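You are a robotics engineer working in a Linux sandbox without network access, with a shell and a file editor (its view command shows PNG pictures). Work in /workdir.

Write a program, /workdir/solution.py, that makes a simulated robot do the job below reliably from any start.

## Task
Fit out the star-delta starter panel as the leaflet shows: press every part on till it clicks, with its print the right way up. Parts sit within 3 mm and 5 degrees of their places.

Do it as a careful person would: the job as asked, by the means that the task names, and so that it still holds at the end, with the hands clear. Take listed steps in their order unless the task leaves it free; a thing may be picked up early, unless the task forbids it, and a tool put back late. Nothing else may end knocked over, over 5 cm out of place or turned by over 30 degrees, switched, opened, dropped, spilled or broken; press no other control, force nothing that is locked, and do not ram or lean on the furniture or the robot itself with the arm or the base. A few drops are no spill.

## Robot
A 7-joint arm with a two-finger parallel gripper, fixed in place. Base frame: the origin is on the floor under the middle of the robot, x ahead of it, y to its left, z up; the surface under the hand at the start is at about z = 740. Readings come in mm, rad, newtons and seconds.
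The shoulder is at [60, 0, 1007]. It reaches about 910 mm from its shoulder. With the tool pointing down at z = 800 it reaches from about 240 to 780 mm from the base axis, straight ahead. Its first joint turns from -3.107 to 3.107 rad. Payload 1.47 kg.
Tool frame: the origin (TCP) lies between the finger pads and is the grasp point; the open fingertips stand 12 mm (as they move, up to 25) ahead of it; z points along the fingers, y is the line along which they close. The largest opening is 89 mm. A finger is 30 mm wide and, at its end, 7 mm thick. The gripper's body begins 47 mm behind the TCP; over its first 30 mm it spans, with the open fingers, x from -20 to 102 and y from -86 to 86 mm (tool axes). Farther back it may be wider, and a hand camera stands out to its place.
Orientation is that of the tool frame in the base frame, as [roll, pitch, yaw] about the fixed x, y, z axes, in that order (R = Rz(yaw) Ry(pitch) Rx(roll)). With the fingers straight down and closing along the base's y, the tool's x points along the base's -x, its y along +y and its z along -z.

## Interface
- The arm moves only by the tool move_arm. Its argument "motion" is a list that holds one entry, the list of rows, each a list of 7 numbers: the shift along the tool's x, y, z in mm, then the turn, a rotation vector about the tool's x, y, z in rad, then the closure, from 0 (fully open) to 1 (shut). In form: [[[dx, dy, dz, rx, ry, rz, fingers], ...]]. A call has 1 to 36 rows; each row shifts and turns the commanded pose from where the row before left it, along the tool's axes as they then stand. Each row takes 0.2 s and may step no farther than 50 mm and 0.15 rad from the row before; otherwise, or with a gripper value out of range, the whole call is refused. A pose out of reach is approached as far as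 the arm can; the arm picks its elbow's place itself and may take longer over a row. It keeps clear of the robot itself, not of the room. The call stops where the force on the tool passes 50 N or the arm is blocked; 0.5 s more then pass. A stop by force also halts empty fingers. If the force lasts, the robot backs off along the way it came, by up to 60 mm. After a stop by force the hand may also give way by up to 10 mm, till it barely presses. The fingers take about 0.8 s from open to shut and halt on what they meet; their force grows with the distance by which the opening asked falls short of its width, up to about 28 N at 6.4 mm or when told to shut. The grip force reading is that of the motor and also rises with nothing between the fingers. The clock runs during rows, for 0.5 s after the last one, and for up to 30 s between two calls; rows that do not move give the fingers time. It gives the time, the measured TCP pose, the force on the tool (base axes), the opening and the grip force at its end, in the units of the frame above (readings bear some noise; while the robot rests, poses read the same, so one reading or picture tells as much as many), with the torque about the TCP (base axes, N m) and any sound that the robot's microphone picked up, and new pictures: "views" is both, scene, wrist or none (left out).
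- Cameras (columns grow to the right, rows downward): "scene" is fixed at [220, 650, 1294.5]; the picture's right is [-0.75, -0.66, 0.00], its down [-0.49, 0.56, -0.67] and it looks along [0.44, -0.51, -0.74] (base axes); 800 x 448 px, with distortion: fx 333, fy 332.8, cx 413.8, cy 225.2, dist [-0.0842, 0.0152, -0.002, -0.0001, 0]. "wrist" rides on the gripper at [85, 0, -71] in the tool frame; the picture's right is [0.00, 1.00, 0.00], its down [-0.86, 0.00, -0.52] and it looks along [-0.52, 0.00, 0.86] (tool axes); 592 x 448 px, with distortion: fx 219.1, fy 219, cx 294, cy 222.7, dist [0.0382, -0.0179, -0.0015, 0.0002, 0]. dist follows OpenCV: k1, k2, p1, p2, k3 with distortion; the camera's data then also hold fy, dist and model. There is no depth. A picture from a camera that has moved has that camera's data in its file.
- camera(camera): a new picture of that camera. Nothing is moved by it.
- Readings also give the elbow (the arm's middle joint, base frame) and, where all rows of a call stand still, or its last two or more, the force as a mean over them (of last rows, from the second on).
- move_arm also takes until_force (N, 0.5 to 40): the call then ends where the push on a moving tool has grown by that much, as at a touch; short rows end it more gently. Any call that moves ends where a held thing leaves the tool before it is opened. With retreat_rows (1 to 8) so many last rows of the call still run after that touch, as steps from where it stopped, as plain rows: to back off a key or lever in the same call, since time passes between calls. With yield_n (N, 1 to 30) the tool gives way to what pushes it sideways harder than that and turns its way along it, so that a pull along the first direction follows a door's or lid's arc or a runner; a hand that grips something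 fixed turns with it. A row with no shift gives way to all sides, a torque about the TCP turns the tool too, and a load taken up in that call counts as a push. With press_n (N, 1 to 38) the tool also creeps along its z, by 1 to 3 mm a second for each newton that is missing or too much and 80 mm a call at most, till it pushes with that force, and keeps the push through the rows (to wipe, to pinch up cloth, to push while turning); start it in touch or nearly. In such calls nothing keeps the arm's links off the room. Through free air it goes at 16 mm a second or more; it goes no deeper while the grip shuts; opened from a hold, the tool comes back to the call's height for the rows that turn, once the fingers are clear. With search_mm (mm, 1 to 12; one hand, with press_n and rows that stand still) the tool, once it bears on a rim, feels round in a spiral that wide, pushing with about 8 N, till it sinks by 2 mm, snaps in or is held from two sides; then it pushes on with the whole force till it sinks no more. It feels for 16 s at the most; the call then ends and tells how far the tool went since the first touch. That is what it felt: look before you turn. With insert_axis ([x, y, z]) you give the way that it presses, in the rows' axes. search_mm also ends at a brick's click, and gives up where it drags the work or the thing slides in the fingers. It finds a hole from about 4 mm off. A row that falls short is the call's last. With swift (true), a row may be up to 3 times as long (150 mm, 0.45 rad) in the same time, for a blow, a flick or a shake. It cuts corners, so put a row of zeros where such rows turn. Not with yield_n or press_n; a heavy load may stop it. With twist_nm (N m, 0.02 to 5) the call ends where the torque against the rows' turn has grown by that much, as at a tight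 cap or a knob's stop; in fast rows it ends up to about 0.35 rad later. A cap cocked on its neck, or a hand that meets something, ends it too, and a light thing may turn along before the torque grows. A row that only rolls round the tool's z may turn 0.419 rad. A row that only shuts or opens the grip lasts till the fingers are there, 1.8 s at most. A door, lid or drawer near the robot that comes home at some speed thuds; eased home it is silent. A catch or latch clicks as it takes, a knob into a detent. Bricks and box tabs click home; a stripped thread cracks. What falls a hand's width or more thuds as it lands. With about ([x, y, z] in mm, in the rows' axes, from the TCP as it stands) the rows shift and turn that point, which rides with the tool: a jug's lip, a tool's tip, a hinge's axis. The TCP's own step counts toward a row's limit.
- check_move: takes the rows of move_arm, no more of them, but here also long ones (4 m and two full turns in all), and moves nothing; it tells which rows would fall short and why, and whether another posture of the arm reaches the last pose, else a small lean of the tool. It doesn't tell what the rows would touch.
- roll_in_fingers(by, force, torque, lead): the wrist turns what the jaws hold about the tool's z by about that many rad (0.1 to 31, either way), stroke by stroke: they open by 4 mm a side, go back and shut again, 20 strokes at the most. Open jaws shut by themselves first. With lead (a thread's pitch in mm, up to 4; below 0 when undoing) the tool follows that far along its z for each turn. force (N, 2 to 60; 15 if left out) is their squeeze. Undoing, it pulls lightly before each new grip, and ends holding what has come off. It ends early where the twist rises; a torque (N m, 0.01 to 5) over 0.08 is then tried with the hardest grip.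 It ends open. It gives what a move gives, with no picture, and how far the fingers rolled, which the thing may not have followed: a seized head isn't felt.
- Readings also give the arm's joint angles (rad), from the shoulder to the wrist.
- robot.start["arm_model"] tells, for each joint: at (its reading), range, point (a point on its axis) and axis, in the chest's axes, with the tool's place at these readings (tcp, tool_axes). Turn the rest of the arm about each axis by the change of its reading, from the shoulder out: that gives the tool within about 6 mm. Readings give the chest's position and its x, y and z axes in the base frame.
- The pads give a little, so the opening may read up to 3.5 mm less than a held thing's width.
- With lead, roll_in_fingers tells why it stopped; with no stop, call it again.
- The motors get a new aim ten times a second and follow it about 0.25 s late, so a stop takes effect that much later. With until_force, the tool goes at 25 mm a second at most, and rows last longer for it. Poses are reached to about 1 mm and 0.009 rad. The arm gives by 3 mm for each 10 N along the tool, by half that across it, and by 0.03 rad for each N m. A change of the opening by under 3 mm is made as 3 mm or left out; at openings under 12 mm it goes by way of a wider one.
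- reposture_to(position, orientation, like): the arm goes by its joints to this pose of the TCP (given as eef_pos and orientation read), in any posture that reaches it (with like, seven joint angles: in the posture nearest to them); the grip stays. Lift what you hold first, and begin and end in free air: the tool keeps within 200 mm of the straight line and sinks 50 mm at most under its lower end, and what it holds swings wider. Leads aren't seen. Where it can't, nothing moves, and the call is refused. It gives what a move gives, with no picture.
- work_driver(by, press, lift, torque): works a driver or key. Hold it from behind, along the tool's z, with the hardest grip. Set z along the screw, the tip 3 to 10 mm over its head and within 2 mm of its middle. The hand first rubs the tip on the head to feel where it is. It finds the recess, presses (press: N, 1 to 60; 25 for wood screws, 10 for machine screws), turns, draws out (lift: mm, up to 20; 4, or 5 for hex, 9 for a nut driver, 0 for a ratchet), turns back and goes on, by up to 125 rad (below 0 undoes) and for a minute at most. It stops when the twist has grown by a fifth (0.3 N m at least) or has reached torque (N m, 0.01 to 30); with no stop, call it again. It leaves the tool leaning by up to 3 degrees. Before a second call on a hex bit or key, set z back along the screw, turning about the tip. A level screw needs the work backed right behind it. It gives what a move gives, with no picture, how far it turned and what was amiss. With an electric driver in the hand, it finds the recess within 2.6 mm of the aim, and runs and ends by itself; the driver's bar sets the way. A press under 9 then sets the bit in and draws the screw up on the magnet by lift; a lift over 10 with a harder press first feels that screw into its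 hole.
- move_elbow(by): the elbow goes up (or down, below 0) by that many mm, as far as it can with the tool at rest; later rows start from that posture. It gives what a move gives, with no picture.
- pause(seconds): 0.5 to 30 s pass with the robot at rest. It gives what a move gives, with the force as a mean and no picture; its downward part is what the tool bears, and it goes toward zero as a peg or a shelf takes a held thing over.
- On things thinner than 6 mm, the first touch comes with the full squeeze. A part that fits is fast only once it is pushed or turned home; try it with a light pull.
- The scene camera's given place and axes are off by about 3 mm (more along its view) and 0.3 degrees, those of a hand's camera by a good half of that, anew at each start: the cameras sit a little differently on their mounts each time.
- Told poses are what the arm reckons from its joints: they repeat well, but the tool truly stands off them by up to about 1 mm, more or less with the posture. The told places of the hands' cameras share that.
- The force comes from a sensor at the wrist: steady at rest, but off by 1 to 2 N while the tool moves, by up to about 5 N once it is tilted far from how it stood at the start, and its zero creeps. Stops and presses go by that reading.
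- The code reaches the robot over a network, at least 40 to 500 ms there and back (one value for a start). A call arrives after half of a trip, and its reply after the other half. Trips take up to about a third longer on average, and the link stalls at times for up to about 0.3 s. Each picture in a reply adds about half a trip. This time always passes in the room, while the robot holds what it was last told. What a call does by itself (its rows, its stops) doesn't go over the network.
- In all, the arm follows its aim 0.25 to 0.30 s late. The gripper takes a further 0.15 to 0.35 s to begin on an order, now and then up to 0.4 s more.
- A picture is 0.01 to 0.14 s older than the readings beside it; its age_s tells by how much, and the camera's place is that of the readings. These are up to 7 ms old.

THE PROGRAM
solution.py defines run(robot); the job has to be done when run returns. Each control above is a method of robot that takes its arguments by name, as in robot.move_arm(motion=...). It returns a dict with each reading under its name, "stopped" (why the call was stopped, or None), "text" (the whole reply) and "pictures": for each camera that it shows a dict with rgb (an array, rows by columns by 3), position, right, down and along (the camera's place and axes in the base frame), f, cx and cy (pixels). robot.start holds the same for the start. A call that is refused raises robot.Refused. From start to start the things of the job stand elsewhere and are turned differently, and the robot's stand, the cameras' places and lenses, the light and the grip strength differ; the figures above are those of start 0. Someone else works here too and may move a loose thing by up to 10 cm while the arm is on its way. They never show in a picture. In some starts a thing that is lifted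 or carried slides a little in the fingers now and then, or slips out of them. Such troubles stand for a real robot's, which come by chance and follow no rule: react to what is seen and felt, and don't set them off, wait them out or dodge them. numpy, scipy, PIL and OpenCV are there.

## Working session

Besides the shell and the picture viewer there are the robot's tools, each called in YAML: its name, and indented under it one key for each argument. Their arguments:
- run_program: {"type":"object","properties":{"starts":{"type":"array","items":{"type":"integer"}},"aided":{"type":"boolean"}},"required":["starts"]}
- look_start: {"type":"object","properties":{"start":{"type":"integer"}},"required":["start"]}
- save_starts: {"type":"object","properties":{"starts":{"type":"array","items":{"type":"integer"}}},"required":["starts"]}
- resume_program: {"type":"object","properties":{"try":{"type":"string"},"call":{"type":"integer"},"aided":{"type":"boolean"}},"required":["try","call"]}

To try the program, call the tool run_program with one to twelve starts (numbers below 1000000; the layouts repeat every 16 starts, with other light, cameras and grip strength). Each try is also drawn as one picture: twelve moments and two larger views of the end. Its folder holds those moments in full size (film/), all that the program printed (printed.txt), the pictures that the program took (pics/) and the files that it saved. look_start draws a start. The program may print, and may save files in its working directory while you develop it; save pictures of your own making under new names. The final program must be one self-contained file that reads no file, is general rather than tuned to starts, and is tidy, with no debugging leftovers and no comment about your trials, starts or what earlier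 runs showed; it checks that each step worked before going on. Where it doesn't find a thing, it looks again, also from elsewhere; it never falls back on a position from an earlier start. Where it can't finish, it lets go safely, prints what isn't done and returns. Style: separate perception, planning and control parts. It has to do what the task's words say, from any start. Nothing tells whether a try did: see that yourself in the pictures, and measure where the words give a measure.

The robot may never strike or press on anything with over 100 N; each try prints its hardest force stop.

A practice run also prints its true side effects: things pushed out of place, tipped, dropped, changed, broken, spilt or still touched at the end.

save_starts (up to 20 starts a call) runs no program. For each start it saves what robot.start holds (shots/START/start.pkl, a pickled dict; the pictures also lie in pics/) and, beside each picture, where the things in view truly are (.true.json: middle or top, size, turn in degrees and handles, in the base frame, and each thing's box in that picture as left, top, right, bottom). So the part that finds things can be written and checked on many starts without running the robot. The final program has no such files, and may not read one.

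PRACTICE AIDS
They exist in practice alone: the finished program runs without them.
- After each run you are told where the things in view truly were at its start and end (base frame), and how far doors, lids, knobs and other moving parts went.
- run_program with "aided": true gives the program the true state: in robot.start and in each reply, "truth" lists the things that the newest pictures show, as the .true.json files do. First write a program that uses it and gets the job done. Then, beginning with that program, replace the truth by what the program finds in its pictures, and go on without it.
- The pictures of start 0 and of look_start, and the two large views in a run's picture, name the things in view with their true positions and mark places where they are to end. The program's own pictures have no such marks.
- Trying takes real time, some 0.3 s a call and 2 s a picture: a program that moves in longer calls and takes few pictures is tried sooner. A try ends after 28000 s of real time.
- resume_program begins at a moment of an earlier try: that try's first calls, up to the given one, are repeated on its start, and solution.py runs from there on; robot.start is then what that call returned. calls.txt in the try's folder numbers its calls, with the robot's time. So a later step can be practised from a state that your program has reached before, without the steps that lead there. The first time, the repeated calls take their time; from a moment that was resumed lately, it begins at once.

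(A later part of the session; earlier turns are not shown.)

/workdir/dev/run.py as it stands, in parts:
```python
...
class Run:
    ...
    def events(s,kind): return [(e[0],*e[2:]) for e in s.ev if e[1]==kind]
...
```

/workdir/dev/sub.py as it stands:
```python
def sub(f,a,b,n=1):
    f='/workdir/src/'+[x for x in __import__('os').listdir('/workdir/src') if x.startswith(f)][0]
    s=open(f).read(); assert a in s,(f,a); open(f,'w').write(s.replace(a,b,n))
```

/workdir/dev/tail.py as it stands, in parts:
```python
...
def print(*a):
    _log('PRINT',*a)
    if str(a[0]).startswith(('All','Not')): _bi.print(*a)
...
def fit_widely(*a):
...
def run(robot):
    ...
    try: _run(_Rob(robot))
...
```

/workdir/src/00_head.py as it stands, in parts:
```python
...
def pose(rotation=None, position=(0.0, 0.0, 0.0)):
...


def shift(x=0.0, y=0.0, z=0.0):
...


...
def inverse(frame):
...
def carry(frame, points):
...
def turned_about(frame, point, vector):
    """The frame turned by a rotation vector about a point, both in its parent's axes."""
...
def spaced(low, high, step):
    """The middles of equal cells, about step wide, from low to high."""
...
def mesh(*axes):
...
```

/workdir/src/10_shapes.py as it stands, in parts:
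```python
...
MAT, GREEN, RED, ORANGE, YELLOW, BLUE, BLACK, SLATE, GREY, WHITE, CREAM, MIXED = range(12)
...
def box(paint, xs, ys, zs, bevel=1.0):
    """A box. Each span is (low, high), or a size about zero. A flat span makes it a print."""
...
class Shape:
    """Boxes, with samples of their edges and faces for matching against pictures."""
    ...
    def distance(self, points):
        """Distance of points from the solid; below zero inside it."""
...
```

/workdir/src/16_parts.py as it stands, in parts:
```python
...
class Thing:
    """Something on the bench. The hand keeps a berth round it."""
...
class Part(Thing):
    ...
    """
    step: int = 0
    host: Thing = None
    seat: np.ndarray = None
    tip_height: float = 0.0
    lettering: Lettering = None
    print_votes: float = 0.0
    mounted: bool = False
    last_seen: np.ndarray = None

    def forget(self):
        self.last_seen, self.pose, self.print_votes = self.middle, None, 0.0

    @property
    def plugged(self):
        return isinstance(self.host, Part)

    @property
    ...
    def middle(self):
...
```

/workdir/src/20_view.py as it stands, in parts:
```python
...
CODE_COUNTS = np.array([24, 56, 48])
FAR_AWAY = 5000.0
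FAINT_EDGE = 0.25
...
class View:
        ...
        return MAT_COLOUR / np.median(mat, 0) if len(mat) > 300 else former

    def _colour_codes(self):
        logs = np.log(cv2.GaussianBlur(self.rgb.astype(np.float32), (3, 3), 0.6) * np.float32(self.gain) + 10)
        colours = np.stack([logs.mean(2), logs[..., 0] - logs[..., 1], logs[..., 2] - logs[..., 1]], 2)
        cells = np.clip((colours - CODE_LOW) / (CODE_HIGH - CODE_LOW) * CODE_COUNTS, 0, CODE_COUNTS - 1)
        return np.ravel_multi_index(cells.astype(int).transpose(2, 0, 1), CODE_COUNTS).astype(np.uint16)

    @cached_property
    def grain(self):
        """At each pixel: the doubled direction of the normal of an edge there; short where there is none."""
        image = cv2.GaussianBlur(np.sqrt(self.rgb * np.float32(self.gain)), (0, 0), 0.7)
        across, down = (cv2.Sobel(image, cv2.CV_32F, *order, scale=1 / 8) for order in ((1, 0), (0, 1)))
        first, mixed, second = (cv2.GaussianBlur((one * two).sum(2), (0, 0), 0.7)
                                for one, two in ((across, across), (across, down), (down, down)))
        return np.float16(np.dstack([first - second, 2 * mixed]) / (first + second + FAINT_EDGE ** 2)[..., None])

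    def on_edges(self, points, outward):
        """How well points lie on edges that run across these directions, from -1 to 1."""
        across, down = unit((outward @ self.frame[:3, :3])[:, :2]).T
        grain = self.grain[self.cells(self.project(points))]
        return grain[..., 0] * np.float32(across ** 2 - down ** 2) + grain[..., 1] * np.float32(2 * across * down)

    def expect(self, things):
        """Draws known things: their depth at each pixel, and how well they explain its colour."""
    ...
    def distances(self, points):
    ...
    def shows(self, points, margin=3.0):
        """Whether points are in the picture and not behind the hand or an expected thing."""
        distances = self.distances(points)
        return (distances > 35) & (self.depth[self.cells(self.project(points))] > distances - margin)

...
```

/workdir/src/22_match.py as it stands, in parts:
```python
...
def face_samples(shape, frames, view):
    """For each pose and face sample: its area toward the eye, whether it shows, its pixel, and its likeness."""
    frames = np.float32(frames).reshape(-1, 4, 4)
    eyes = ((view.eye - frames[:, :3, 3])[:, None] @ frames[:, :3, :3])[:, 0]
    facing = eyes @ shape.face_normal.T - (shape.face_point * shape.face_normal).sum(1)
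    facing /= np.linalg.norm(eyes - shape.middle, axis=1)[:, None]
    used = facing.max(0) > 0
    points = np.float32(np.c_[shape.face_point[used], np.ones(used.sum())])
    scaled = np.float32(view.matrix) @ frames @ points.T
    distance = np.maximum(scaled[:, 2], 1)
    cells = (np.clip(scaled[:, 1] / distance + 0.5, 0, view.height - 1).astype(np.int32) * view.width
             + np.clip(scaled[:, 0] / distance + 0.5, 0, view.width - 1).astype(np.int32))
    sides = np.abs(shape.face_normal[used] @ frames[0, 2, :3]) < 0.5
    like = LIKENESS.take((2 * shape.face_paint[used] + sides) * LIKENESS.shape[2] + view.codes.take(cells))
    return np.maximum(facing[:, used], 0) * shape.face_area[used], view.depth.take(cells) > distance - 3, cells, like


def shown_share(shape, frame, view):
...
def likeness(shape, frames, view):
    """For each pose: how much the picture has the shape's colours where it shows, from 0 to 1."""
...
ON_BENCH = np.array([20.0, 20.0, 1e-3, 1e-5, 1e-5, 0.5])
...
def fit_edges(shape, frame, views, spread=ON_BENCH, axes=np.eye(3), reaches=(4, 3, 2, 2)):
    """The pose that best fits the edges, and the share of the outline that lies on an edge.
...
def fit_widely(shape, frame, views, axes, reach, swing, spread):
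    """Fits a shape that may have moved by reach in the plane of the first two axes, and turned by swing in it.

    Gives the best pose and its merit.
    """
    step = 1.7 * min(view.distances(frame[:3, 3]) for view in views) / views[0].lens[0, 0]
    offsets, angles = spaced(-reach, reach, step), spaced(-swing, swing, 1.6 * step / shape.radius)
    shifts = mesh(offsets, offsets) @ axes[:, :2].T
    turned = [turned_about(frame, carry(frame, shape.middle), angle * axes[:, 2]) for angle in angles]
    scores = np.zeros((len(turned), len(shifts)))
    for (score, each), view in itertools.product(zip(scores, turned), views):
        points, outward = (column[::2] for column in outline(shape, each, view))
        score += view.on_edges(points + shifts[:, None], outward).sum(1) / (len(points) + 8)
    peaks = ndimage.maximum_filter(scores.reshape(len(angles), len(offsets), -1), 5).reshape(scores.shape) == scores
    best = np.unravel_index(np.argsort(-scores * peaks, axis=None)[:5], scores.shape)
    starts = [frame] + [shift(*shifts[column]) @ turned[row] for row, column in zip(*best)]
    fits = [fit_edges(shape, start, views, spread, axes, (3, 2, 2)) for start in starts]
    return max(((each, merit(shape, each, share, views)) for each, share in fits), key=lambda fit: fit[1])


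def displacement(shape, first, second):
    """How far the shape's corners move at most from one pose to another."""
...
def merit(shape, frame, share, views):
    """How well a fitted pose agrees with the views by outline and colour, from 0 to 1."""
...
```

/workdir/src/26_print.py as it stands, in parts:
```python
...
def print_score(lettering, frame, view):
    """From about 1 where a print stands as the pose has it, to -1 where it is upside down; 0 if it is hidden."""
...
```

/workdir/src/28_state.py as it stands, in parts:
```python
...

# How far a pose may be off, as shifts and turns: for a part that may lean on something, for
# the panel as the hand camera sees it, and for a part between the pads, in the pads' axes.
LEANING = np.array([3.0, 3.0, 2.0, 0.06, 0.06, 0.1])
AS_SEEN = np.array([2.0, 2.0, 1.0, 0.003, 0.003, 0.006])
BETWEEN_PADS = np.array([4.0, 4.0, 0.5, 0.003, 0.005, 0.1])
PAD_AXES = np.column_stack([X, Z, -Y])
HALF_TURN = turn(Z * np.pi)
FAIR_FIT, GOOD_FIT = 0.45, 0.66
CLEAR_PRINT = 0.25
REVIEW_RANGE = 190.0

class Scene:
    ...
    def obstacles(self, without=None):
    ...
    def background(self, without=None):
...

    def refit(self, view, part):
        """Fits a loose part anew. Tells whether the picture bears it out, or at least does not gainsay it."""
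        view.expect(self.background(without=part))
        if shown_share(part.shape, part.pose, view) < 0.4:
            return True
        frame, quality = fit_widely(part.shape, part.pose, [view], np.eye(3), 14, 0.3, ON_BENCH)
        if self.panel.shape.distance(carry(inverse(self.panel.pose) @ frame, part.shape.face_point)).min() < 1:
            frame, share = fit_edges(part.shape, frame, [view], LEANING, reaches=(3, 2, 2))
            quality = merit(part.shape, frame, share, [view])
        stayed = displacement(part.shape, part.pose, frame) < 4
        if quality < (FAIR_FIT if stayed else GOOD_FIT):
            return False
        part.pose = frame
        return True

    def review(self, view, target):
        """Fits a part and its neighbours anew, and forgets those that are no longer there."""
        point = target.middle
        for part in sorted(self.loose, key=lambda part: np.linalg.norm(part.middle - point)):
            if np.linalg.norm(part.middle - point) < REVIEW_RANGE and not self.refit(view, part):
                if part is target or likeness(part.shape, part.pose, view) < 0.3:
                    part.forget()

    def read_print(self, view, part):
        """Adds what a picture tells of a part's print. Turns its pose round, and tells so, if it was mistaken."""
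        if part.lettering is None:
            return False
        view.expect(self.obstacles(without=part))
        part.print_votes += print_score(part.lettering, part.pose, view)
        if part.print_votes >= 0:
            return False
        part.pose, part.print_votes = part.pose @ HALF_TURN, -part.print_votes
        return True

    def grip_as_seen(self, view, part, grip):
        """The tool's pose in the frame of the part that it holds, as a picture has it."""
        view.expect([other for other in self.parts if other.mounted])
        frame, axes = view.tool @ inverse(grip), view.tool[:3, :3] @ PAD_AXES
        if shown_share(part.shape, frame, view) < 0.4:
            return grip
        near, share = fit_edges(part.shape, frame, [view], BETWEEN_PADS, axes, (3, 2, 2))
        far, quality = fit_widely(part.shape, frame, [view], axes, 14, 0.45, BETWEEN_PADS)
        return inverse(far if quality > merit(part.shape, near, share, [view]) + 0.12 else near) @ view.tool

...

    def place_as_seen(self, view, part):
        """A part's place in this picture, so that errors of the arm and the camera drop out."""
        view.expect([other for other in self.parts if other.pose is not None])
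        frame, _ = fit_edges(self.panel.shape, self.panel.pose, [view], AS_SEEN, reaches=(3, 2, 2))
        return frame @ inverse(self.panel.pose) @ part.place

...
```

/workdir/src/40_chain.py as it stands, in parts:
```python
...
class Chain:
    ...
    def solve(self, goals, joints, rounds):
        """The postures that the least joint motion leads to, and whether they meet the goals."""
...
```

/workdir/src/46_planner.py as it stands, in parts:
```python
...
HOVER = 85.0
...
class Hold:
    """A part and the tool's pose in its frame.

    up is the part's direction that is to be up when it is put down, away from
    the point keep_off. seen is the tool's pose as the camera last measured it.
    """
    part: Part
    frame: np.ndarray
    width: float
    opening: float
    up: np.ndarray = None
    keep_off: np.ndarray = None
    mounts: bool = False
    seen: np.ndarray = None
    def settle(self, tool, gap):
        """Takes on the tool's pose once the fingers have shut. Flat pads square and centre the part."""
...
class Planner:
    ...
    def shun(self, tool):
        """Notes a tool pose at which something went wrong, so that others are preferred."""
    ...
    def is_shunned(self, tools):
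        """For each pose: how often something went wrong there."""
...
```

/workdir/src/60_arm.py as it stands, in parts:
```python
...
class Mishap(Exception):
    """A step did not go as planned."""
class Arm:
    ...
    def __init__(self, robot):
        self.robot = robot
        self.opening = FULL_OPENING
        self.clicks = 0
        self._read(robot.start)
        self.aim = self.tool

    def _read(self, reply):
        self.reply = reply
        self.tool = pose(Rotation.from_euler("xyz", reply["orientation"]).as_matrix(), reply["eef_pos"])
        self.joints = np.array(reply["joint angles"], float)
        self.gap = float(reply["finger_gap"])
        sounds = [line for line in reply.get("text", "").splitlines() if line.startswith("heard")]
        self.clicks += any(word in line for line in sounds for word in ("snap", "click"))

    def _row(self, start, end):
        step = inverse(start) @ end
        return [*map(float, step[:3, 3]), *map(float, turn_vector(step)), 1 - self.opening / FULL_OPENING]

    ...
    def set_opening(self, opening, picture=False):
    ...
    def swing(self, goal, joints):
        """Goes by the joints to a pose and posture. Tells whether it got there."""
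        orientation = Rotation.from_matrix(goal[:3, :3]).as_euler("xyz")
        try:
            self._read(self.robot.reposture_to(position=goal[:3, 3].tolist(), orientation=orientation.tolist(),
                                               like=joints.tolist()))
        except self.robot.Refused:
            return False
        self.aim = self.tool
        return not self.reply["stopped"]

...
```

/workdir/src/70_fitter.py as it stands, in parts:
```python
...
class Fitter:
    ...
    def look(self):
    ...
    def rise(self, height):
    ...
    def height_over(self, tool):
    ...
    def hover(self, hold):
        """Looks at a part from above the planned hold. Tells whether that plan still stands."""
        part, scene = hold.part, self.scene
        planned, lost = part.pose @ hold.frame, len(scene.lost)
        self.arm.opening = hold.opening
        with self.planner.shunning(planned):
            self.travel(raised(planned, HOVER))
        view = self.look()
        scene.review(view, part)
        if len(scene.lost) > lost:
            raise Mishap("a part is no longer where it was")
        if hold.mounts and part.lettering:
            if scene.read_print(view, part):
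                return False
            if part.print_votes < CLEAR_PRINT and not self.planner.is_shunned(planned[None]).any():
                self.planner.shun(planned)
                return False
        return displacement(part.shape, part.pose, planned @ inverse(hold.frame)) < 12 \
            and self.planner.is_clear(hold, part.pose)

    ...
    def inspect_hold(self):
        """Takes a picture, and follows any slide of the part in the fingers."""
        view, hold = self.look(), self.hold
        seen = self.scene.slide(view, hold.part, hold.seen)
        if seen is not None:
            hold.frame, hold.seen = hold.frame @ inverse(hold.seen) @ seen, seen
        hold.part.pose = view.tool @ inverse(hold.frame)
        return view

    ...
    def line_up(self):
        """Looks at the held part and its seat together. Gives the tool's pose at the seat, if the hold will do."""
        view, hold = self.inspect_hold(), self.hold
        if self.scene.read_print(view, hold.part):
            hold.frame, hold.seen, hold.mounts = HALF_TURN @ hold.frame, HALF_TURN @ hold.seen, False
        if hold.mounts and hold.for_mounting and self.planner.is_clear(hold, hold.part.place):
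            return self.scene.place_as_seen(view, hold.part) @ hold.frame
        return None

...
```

View /workdir/v/a.png

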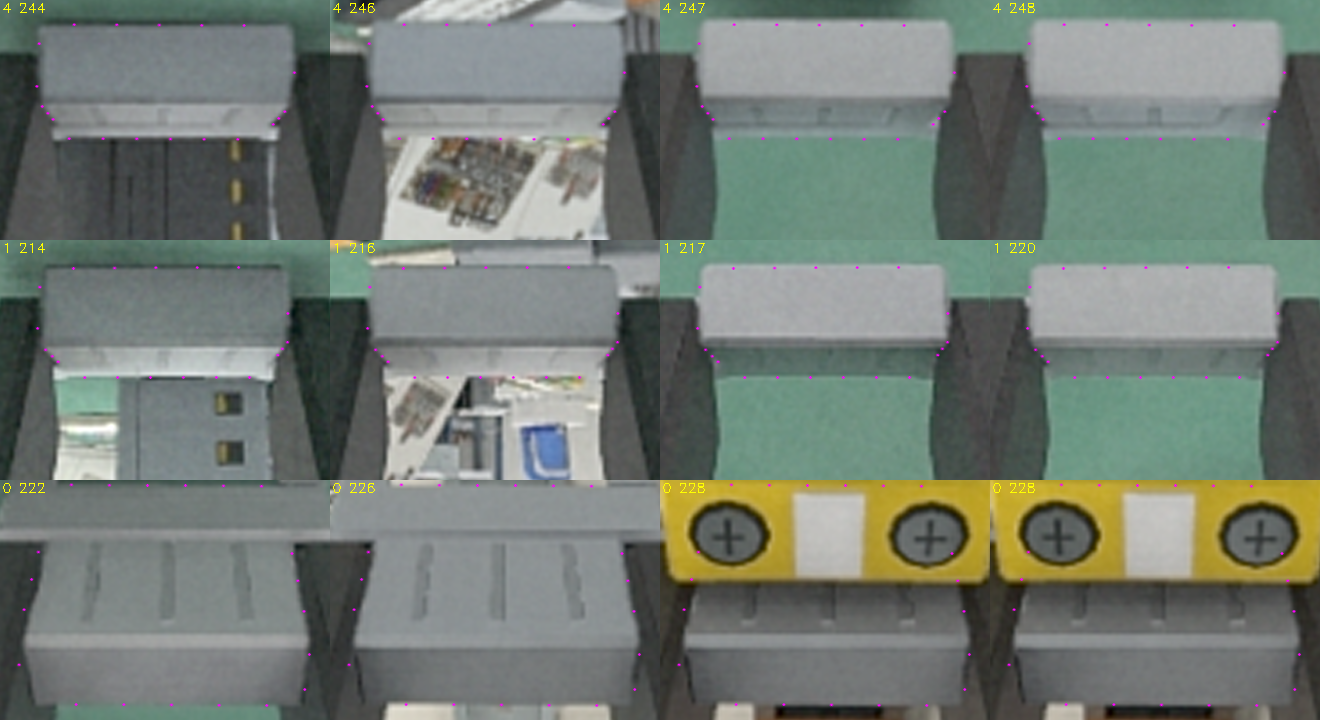

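```bash
cd /workdir && cat > src/27_slide.py <<'EOF'


# ======================================================================
# Perception: slides of a part in the fingers
# ======================================================================

class Landmarks:
    """The edges that a picture shows on a part as it is gripped, as points in the tool frame."""

    def __init__(self, view, part, others):
        view.expect([part])
        depth = np.where(view.depth < view.hand_depth, np.float32(view.depth), np.float32(FAR_AWAY))
        depth = np.where(depth < FAR_AWAY, depth, cv2.erode(depth, np.ones((5, 5), np.uint8)))
        view.expect(others)
        ridges = view.ridges()
        rows, columns = np.nonzero((depth < view.depth) & (np.linalg.norm(ridges, axis=2) > 0.55))
        rows, columns = (indices[::len(indices) // 600 + 1] for indices in (rows, columns))
        rays = np.c_[columns, rows, np.ones(len(rows))] @ np.linalg.inv(view.lens).T
        camera = inverse(view.tool) @ view.frame
        self.points, self.ridges = carry(camera, rays * depth[rows, columns, None]), ridges[rows, columns]
        self.matrix = view.lens @ inverse(camera)[:3]

    def _pixels(self, points, slides):
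        """Where points show after each slide: along the tool's x and z, and about its y through their middle."""
        matrix = np.float32(self.matrix @ shift(*points.mean(0)))
        x, y, z = np.float32(points - points.mean(0)).T
        across, ahead, angle = np.float32(slides).T[..., None]
        x, z = np.cos(angle) * x + np.sin(angle) * z + across, np.cos(angle) * z - np.sin(angle) * x + ahead
        columns, rows, depth = (row[0] * x + row[2] * z + (row[1] * y + row[3]) for row in matrix)
        return columns / depth, rows / depth

    def follow(self, view, tolerance):
        """The slide since the last picture, as a pose change in the tool frame; None unless it passes so many px."""
        shown = view.shows(carry(view.tool, self.points), 4)
        if shown.sum() < 80:
            return None
        points, wanted, ridges = self.points[shown], self.ridges[shown], view.ridges()

        def scores(slides):
            found = (cv2.remap(ridges, *self._pixels(points, batch), cv2.INTER_LINEAR)
                     for batch in np.array_split(slides, len(slides) // 2000 + 1))
            return np.concatenate([each.reshape(len(each), -1) @ wanted.ravel() for each in found]) / (wanted ** 2).sum()

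        still = np.zeros((1, 3))
        if scores(still)[0] > 0.72:
            return None
        slides = mesh(spaced(-14, 14, 0.8), spaced(-10, 20, 0.8), spaced(-0.45, 0.45, 0.05))
        for step in (0.5, 0.25, 0.12, 0.0):
            best = slides[scores(slides).argmax()]
            slides = best + mesh(*[np.arange(-3, 4)] * 3) * step * (1, 1, 0.04)
        way = np.hypot(*np.subtract(self._pixels(points, best[None]), self._pixels(points, still))).mean()
        if scores(best[None])[0] < scores(still)[0] + 0.15 or way < tolerance:
            return None
        change = shift(best[0], 0, best[1]) @ turned_about(np.eye(4), points.mean(0), Y * best[2])
        self.points = carry(change, self.points)
        return change
EOF
python - <<'EOF'
exec(open('/workdir/dev/sub.py').read())
sub('20_','''    @cached_property
    def grain(self):
        """At each pixel: the doubled direction of the normal of an edge there; short where there is none."""
        image = cv2.GaussianBlur(np.sqrt(self.rgb * np.float32(self.gain)), (0, 0), 0.7)
        across, down = (cv2.Sobel(image, cv2.CV_32F, *order, scale=1 / 8) for order in ((1, 0), (0, 1)))
        first, mixed, second = (cv2.GaussianBlur((one * two).sum(2), (0, 0), 0.7)
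                                for one, two in ((across, across), (across, down), (down, down)))
        return np.float16(np.dstack([first - second, 2 * mixed]) / (first + second + FAINT_EDGE ** 2)[..., None])
''','''    def _slopes(self):
        """At each pixel: the colour's squared slope as a vector of doubled direction, and its size."""
        image = cv2.GaussianBlur(np.sqrt(self.rgb * np.float32(self.gain)), (0, 0), 0.7)
        across, down = (cv2.Sobel(image, cv2.CV_32F, *order, scale=1 / 8) for order in ((1, 0), (0, 1)))
        first, mixed, second = ((one * two).sum(2) for one, two in ((across, across), (across, down), (down, down)))
        return np.dstack([first - second, 2 * mixed]), first + second

    @cached_property
    def grain(self):
        """At each pixel: the doubled direction of the normal of an edge near it; short where there is none."""
        directions, sizes = (cv2.GaussianBlur(field, (0, 0), 0.7) for field in self._slopes())
        return np.float16(directions / (sizes + FAINT_EDGE ** 2)[..., None])

    def ridges(self):
        """The same, but long only on the very middle of an edge."""
        directions, sizes = self._slopes()
        peaks = sum(cv2.dilate(sizes, np.ones((width, width), np.uint8)) for width in (3, 5)) / 2
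        return directions / (peaks + FAINT_EDGE ** 2)[..., None]
''')
sub('22_','''    return np.maximum(facing[:, used], 0) * shape.face_area[used], view.depth.take(cells) > distance - 3, cells, like''','''    shown = (view.depth.take(cells) > distance - 3) & (distance > NEAREST)
    return np.maximum(facing[:, used], 0) * shape.face_area[used], shown, cells, like''')
sub('22_','''    step = 1.7 * min(view.distances(frame[:3, 3]) for view in views) / views[0].lens[0, 0]''','''    step = 1.7 * max(min(view.distances(frame[:3, 3]) for view in views), 2 * NEAREST) / views[0].lens[0, 0]''')
sub('20_','FAR_AWAY = 5000.0','NEAREST, FAR_AWAY = 35.0, 5000.0')
sub('20_','(distances > 35)','(distances > NEAREST)')
s=open('/workdir/src/28_state.py').read()
a=s.index('    def grip_as_seen'); b=s.index('    def place_as_seen')
s=s[:a]+s[b:]
a=s.index('    def refit'); b=s.index('    def read_print')
s=s[:a]+'''    def refit(self, view, part):
        """A loose part's pose as a picture has it: the former one if it is hidden, None if it is not there."""
        view.expect(self.background(without=part))
        if shown_share(part.shape, part.pose, view) < 0.4:
            return part.pose
        frame, quality = fit_widely(part.shape, part.pose, [view], np.eye(3), 14, 0.3, ON_BENCH)
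        if self.panel.shape.distance(carry(inverse(self.panel.pose) @ frame, part.shape.face_point)).min() < 1:
            frame, share = fit_edges(part.shape, frame, [view], LEANING, reaches=(3, 2, 2))
            quality = merit(part.shape, frame, share, [view])
        stayed = displacement(part.shape, part.pose, frame) < SAME_PLACE
        return frame if quality > (FAIR_FIT if stayed else GOOD_FIT) else None

    def review(self, view, target):
        """Fits a part and its neighbours anew, and forgets those that are no longer there."""
        point = target.middle
        for part in sorted(self.loose, key=lambda part: np.linalg.norm(part.middle - point)):
            if np.linalg.norm(part.middle - point) > REVIEW_RANGE:
                break
            frame = self.refit(view, part)
            if frame is not None:
                part.pose = frame
            elif part is target or likeness(part.shape, part.pose, view) < 0.3:
                part.forget()

'''+s[b:]
s=s.replace('''# How far a pose may be off, as shifts and turns: for a part that may lean on something, for
# the panel as the hand camera sees it, and for a part between the pads, in the pads' axes.
''','''# How far a pose may be off, as shifts and turns: for a part that may lean
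# on something, and for the panel as the hand camera sees it.
''').replace('''BETWEEN_PADS = np.array([4.0, 4.0, 0.5, 0.003, 0.005, 0.1])
PAD_AXES = np.column_stack([X, Z, -Y])
''','').replace('CLEAR_PRINT = 0.25\n','SAME_PLACE = 4.0\nCLEAR_PRINT = 0.25\n')
open('/workdir/src/28_state.py','w').write(s)
sub('46_','''    up is the part's direction that is to be up when it is put down, away from
    the point keep_off. seen is the tool's pose as the camera last measured it.
''','''    up is the part's direction that is to be up when it is put down, away from the point keep_off.
''')
sub('46_','    seen: np.ndarray = None\n','    landmarks: Landmarks = None\n')
sub('70_','''                view = self.look()
                self.scene.refit(view, part)
                hold.settle(arm.tool, arm.gap)
                hold.seen = self.scene.grip_as_seen(view, part, hold.frame)
                self.hold = hold
                self.rise(HOVER)
                return
            arm.set_opening(hold.opening)
        self.planner.shun(tool)
        self.rise(HOVER - self.height_over(tool))
        raise Mishap(f"the fingers missed the {part.name}")
''','''                if self.confirm_grip(hold) or self.planner.is_shunned(tool[None]).any():
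                    self.hold = hold
                    self.rise(HOVER)
                    return
            arm.set_opening(hold.opening)
        self.planner.shun(tool)
        self.rise(HOVER - self.height_over(tool))
        raise Mishap(f"the fingers missed the {part.name}")

    def confirm_grip(self, hold):
        """Notes how the part sits in the shut fingers. Tells whether the picture shows it there."""
        view, part = self.look(), hold.part
        frame = self.scene.refit(view, part)
        if frame is not None and displacement(part.shape, part.pose, frame) > SAME_PLACE:
            part.pose = frame
        hold.settle(view.tool, self.arm.gap)
        part.pose = view.tool @ inverse(hold.frame)
        hold.landmarks = Landmarks(view, part, self.scene.obstacles(without=part))
        return frame is not None
''')
sub('70_','''        seen = self.scene.slide(view, hold.part, hold.seen)
        if seen is not None:
            hold.frame, hold.seen = hold.frame @ inverse(hold.seen) @ seen, seen
''','''        view.expect(self.scene.obstacles(without=hold.part))
        slide = hold.landmarks.follow(view, 1.2 if hold.mounts else 2.5)
        if slide is not None:
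            hold.frame = hold.frame @ inverse(slide)
''')
sub('70_','''hold.frame, hold.seen, hold.mounts = HALF_TURN @ hold.frame, HALF_TURN @ hold.seen, False''','''hold.frame, hold.mounts = HALF_TURN @ hold.frame, False''')
sub('60_','''        self.clicks = 0
        self._read''','''        self.clicks = 0
        self.offset, self.normal, self.pull = np.zeros(3), np.diag([0, 0, 0, 0.03, 0.03, 0.03]), np.zeros(6)
        self._read''')
sub('60_','''        self.tool = pose(Rotation.from_euler("xyz", reply["orientation"]).as_matrix(), reply["eef_pos"])
''','''        rotation, position = Rotation.from_euler("xyz", reply["orientation"]).as_matrix(), np.array(reply["eef_pos"])
        if "wrist" in reply.get("pictures", {}):
            self._learn_offset(rotation, reply["pictures"]["wrist"]["position"] - position)
        self.tool = pose(rotation, position + self.offset)
''')
sub('60_','''    def _row(self''','''    def _learn_offset(self, rotation, to_camera):
        """Fits the steady offset of the tool's readings against the told places of its camera, which rides on it."""
        rows = np.c_[rotation, np.eye(3)]
        self.normal, self.pull = self.normal + rows.T @ rows, self.pull + rows.T @ to_camera
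        self.offset = np.linalg.solve(self.normal, self.pull)[3:]

    def _row(self''')
sub('60_','''reposture_to(position=goal[:3, 3].tolist(), orientation=orientation.tolist(),
                                               like=joints.tolist()))''','''reposture_to(position=(goal[:3, 3] - self.offset).tolist(),
                                               orientation=orientation.tolist(), like=joints.tolist()))''')
EOF
cat > dev/j6.py <<'EOF'
exec(open('/workdir/dev/run.py').read())
for s in (0,1,3,4,5):
    R=Run(f'011_start{s}'); S=Scene(); S.panel.pose=R.panel; st=R.events('stock')[0][-1]; S.bench=Thing('b',Shape([box(MAT,*st[0][:2],(-30,0))],edge_step=200),st[1])
    for p in S.parts: p.pose=p.place; p.mounted=True
    ns=sorted(R.file); last=max(e[0] for e in R.events('pressed')); ns=[n for n in ns if n>last]; V=[R.view(n) for n in ns]; print(s,ns)
    for p in S.parts:
        o=[]
        for v in V:
            v.expect(S.background(without=p)); o.append('%.1f/%.1f'%(shown_share(p.shape,p.pose,v),likeness(p.shape,p.pose,v))+('/%+.2f'%print_score(p.lettering,p.pose,v) if p.lettering else ''))
        if s in(4,) or p.plugged or 'contactor' in p.name and 'star' not in p.name: print('  ',p.name[:10],*o)
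EOF
python dev/j6.py
```

```text
0 [594, 595, 596, 598, 599]
   main conta 0.5/0.7/+0.00 0.4/0.7/+0.00 0.0/0.0/+0.00 0.0/0.0/+0.00 0.4/0.9/+0.00
   delta cont 1.0/0.7/+0.73 0.7/0.8/+0.56 0.8/0.8/+0.00 0.8/0.7/+0.00 1.0/0.7/+0.67
   plug-in re 0.0/0.0/+0.00 1.0/0.7/+0.81 1.0/0.6/+0.93 1.0/0.7/+0.65 0.7/0.6/+0.83
   plug-in ti 1.0/0.8/+0.57 1.0/0.8/+0.47 1.0/0.8/+0.77 1.0/0.8/+0.74 1.0/0.7/+0.63
   auxiliary  1.0/0.7/+0.53 0.8/0.8/+0.22 0.0/0.0/+0.00 0.0/0.0/+0.00 1.0/0.6/+0.67
1 [650, 651, 652, 654, 655]
   main conta 0.5/0.7/+0.00 0.4/0.7/+0.00 0.0/0.0/+0.00 0.0/0.0/+0.00 0.4/0.9/+0.00
   delta cont 1.0/0.7/+0.71 0.7/0.8/+0.00 0.9/0.8/+0.67 0.9/0.8/+0.68 1.0/0.7/+0.68
   plug-in re 0.0/0.0/+0.00 1.0/0.8/+0.80 1.0/0.7/+0.80 1.0/0.7/+0.83 0.7/0.6/+0.80
   plug-in ti 1.0/0.8/+0.63 1.0/0.8/+0.61 1.0/0.8/+0.73 1.0/0.8/+0.68 1.0/0.7/+0.72
   auxiliary  1.0/0.7/+0.51 0.8/0.8/+0.31 0.0/0.0/+0.00 0.0/0.0/+0.00 1.0/0.6/+0.63
3 [657, 658, 659, 661, 662]
   main conta 0.5/0.7/+0.00 0.4/0.7/+0.00 0.0/0.0/+0.00 0.0/0.0/+0.00 0.4/0.9/+0.00
   delta cont 1.0/0.7/+0.68 0.7/0.8/+0.00 0.9/0.7/+0.76 0.9/0.7/+0.67 1.0/0.7/+0.66
   plug-in re 0.0/0.0/+0.00 1.0/0.8/+0.80 1.0/0.7/+0.57 1.0/0.7/+0.84 0.7/0.6/+0.62
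   plug-in ti 1.0/0.7/+0.41 1.0/0.7/+0.52 1.0/0.8/+0.71 1.0/0.7/+0.63 1.0/0.7/+0.62
   auxiliary  1.0/0.8/+0.52 0.7/0.8/+0.25 0.0/0.0/+0.00 0.0/0.0/+0.00 1.0/0.6/+0.65
4 [620, 621, 622, 623]
   yellow ter 1.0/0.5 0.7/0.6 0.9/0.5 0.6/0.6
   green term 0.3/0.2 0.8/0.6 0.7/0.4 0.4/0.3
   red termin 0.0/0.0 0.9/0.7 0.6/0.6 0.3/0.5
   blue termi 0.0/0.0 1.0/0.9 0.6/0.6 0.3/0.5
   left end s 1.0/0.6 0.5/0.4 1.0/0.5 0.2/0.6
   right end  0.0/0.0 1.0/0.8 0.3/0.7 0.1/0.3
   three-pole 0.9/0.6/+0.96 0.7/0.7/+0.95 0.0/0.0/+0.00 1.0/0.8/+0.93
   control br 1.0/0.6/+0.92 0.5/0.6/+0.96 1.0/0.6/+0.90 1.0/0.6/+0.93
   timer base 0.2/0.5/+0.00 0.3/0.4/+0.00 0.2/0.5/+0.00 0.2/0.6/+0.00
   main conta 0.5/0.7/+0.00 0.4/0.7/+0.00 0.0/0.0/+0.00 0.4/0.9/+0.00
   delta cont 1.0/0.7/+0.74 0.7/0.8/+0.54 0.9/0.8/+0.73 1.0/0.7/+0.65
   star conta 1.0/0.8/+0.73 0.9/0.7/+0.64 1.0/0.8/+0.69 0.8/0.8/+0.64
   overload r 0.6/0.7/+0.00 1.0/0.8/+0.75 1.0/0.9/+0.69 0.6/0.7/+0.82
   relay base 0.0/0.0/+0.00 0.4/0.6/+0.00 0.5/0.4/+0.71 0.2/0.6/+0.00
   plug-in re 0.0/0.0/+0.00 1.0/0.8/+0.87 1.0/0.7/+0.92 0.7/0.6/+0.71
   plug-in ti 1.0/0.7/-0.38 1.0/0.7/-0.28 1.0/0.7/-0.15 1.0/0.7/-0.32
   auxiliary  1.0/0.7/+0.45 0.8/0.8/+0.23 0.0/0.0/+0.00 1.0/0.6/+0.61
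5 [585, 586, 587, 588]
   main conta 0.5/0.7/+0.00 0.4/0.6/+0.00 0.0/0.0/+0.00 0.4/0.9/+0.00
   delta cont 1.0/0.7/+0.62 0.7/0.8/+0.00 0.9/0.8/+0.70 1.0/0.7/+0.65
   plug-in re 0.0/0.0/+0.00 1.0/0.7/+0.34 1.0/0.6/+0.62 0.7/0.6/+0.69
   plug-in ti 1.0/0.7/+0.27 1.0/0.7/+0.21 1.0/0.7/+0.39 1.0/0.6/+0.42
   auxiliary  1.0/0.7/+0.39 0.8/0.8/+0.25 0.0/0.0/+0.00 1.0/0.6/+0.64/workdir/dev/j6.py:9: DeprecationWarning: Conversion of an array with ndim > 0 to a scalar is deprecated, and will error in future. Ensure you extract a single element from your array before performing this operation. (Deprecated NumPy 1.25.)
  v.expect(S.background(without=p)); o.append('%.1f/%.1f'%(shown_share(p.shape,p.pose,v),likeness(p.shape,p.pose,v))+('/%+.2f'%print_score(p.lettering,p.pose,v) if p.lettering else ''))
```

```bash
cd /workdir && wc -l src/*.py dev/tail.py && cat dev/build.sh
```

```text
   123 src/00_head.py
   139 src/10_shapes.py
    80 src/12_models.py
    29 src/13_lettering.py
    32 src/14_hand.py
   115 src/16_parts.py
   176 src/20_view.py
   206 src/22_match.py
   146 src/24_scene.py
    17 src/26_print.py
    56 src/27_slide.py
   126 src/28_state.py
    58 src/40_chain.py
    62 src/42_room.py
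   106 src/44_grasps.py
   296 src/46_planner.py
    27 src/48_lookouts.py
    97 src/60_arm.py
   375 src/70_fitter.py
    72 dev/tail.py
  2338 total
#!/bin/sh
# build.sh -> dev build (with logging tail); build.sh final -> clean file
cd /workdir
if [ "$1" = final ]; then cat src/*.py > solution.py; else cat src/*.py dev/tail.py > solution.py; fi
python -c "import ast;ast.parse(open('/workdir/solution.py').read())"; wc -l solution.py
```

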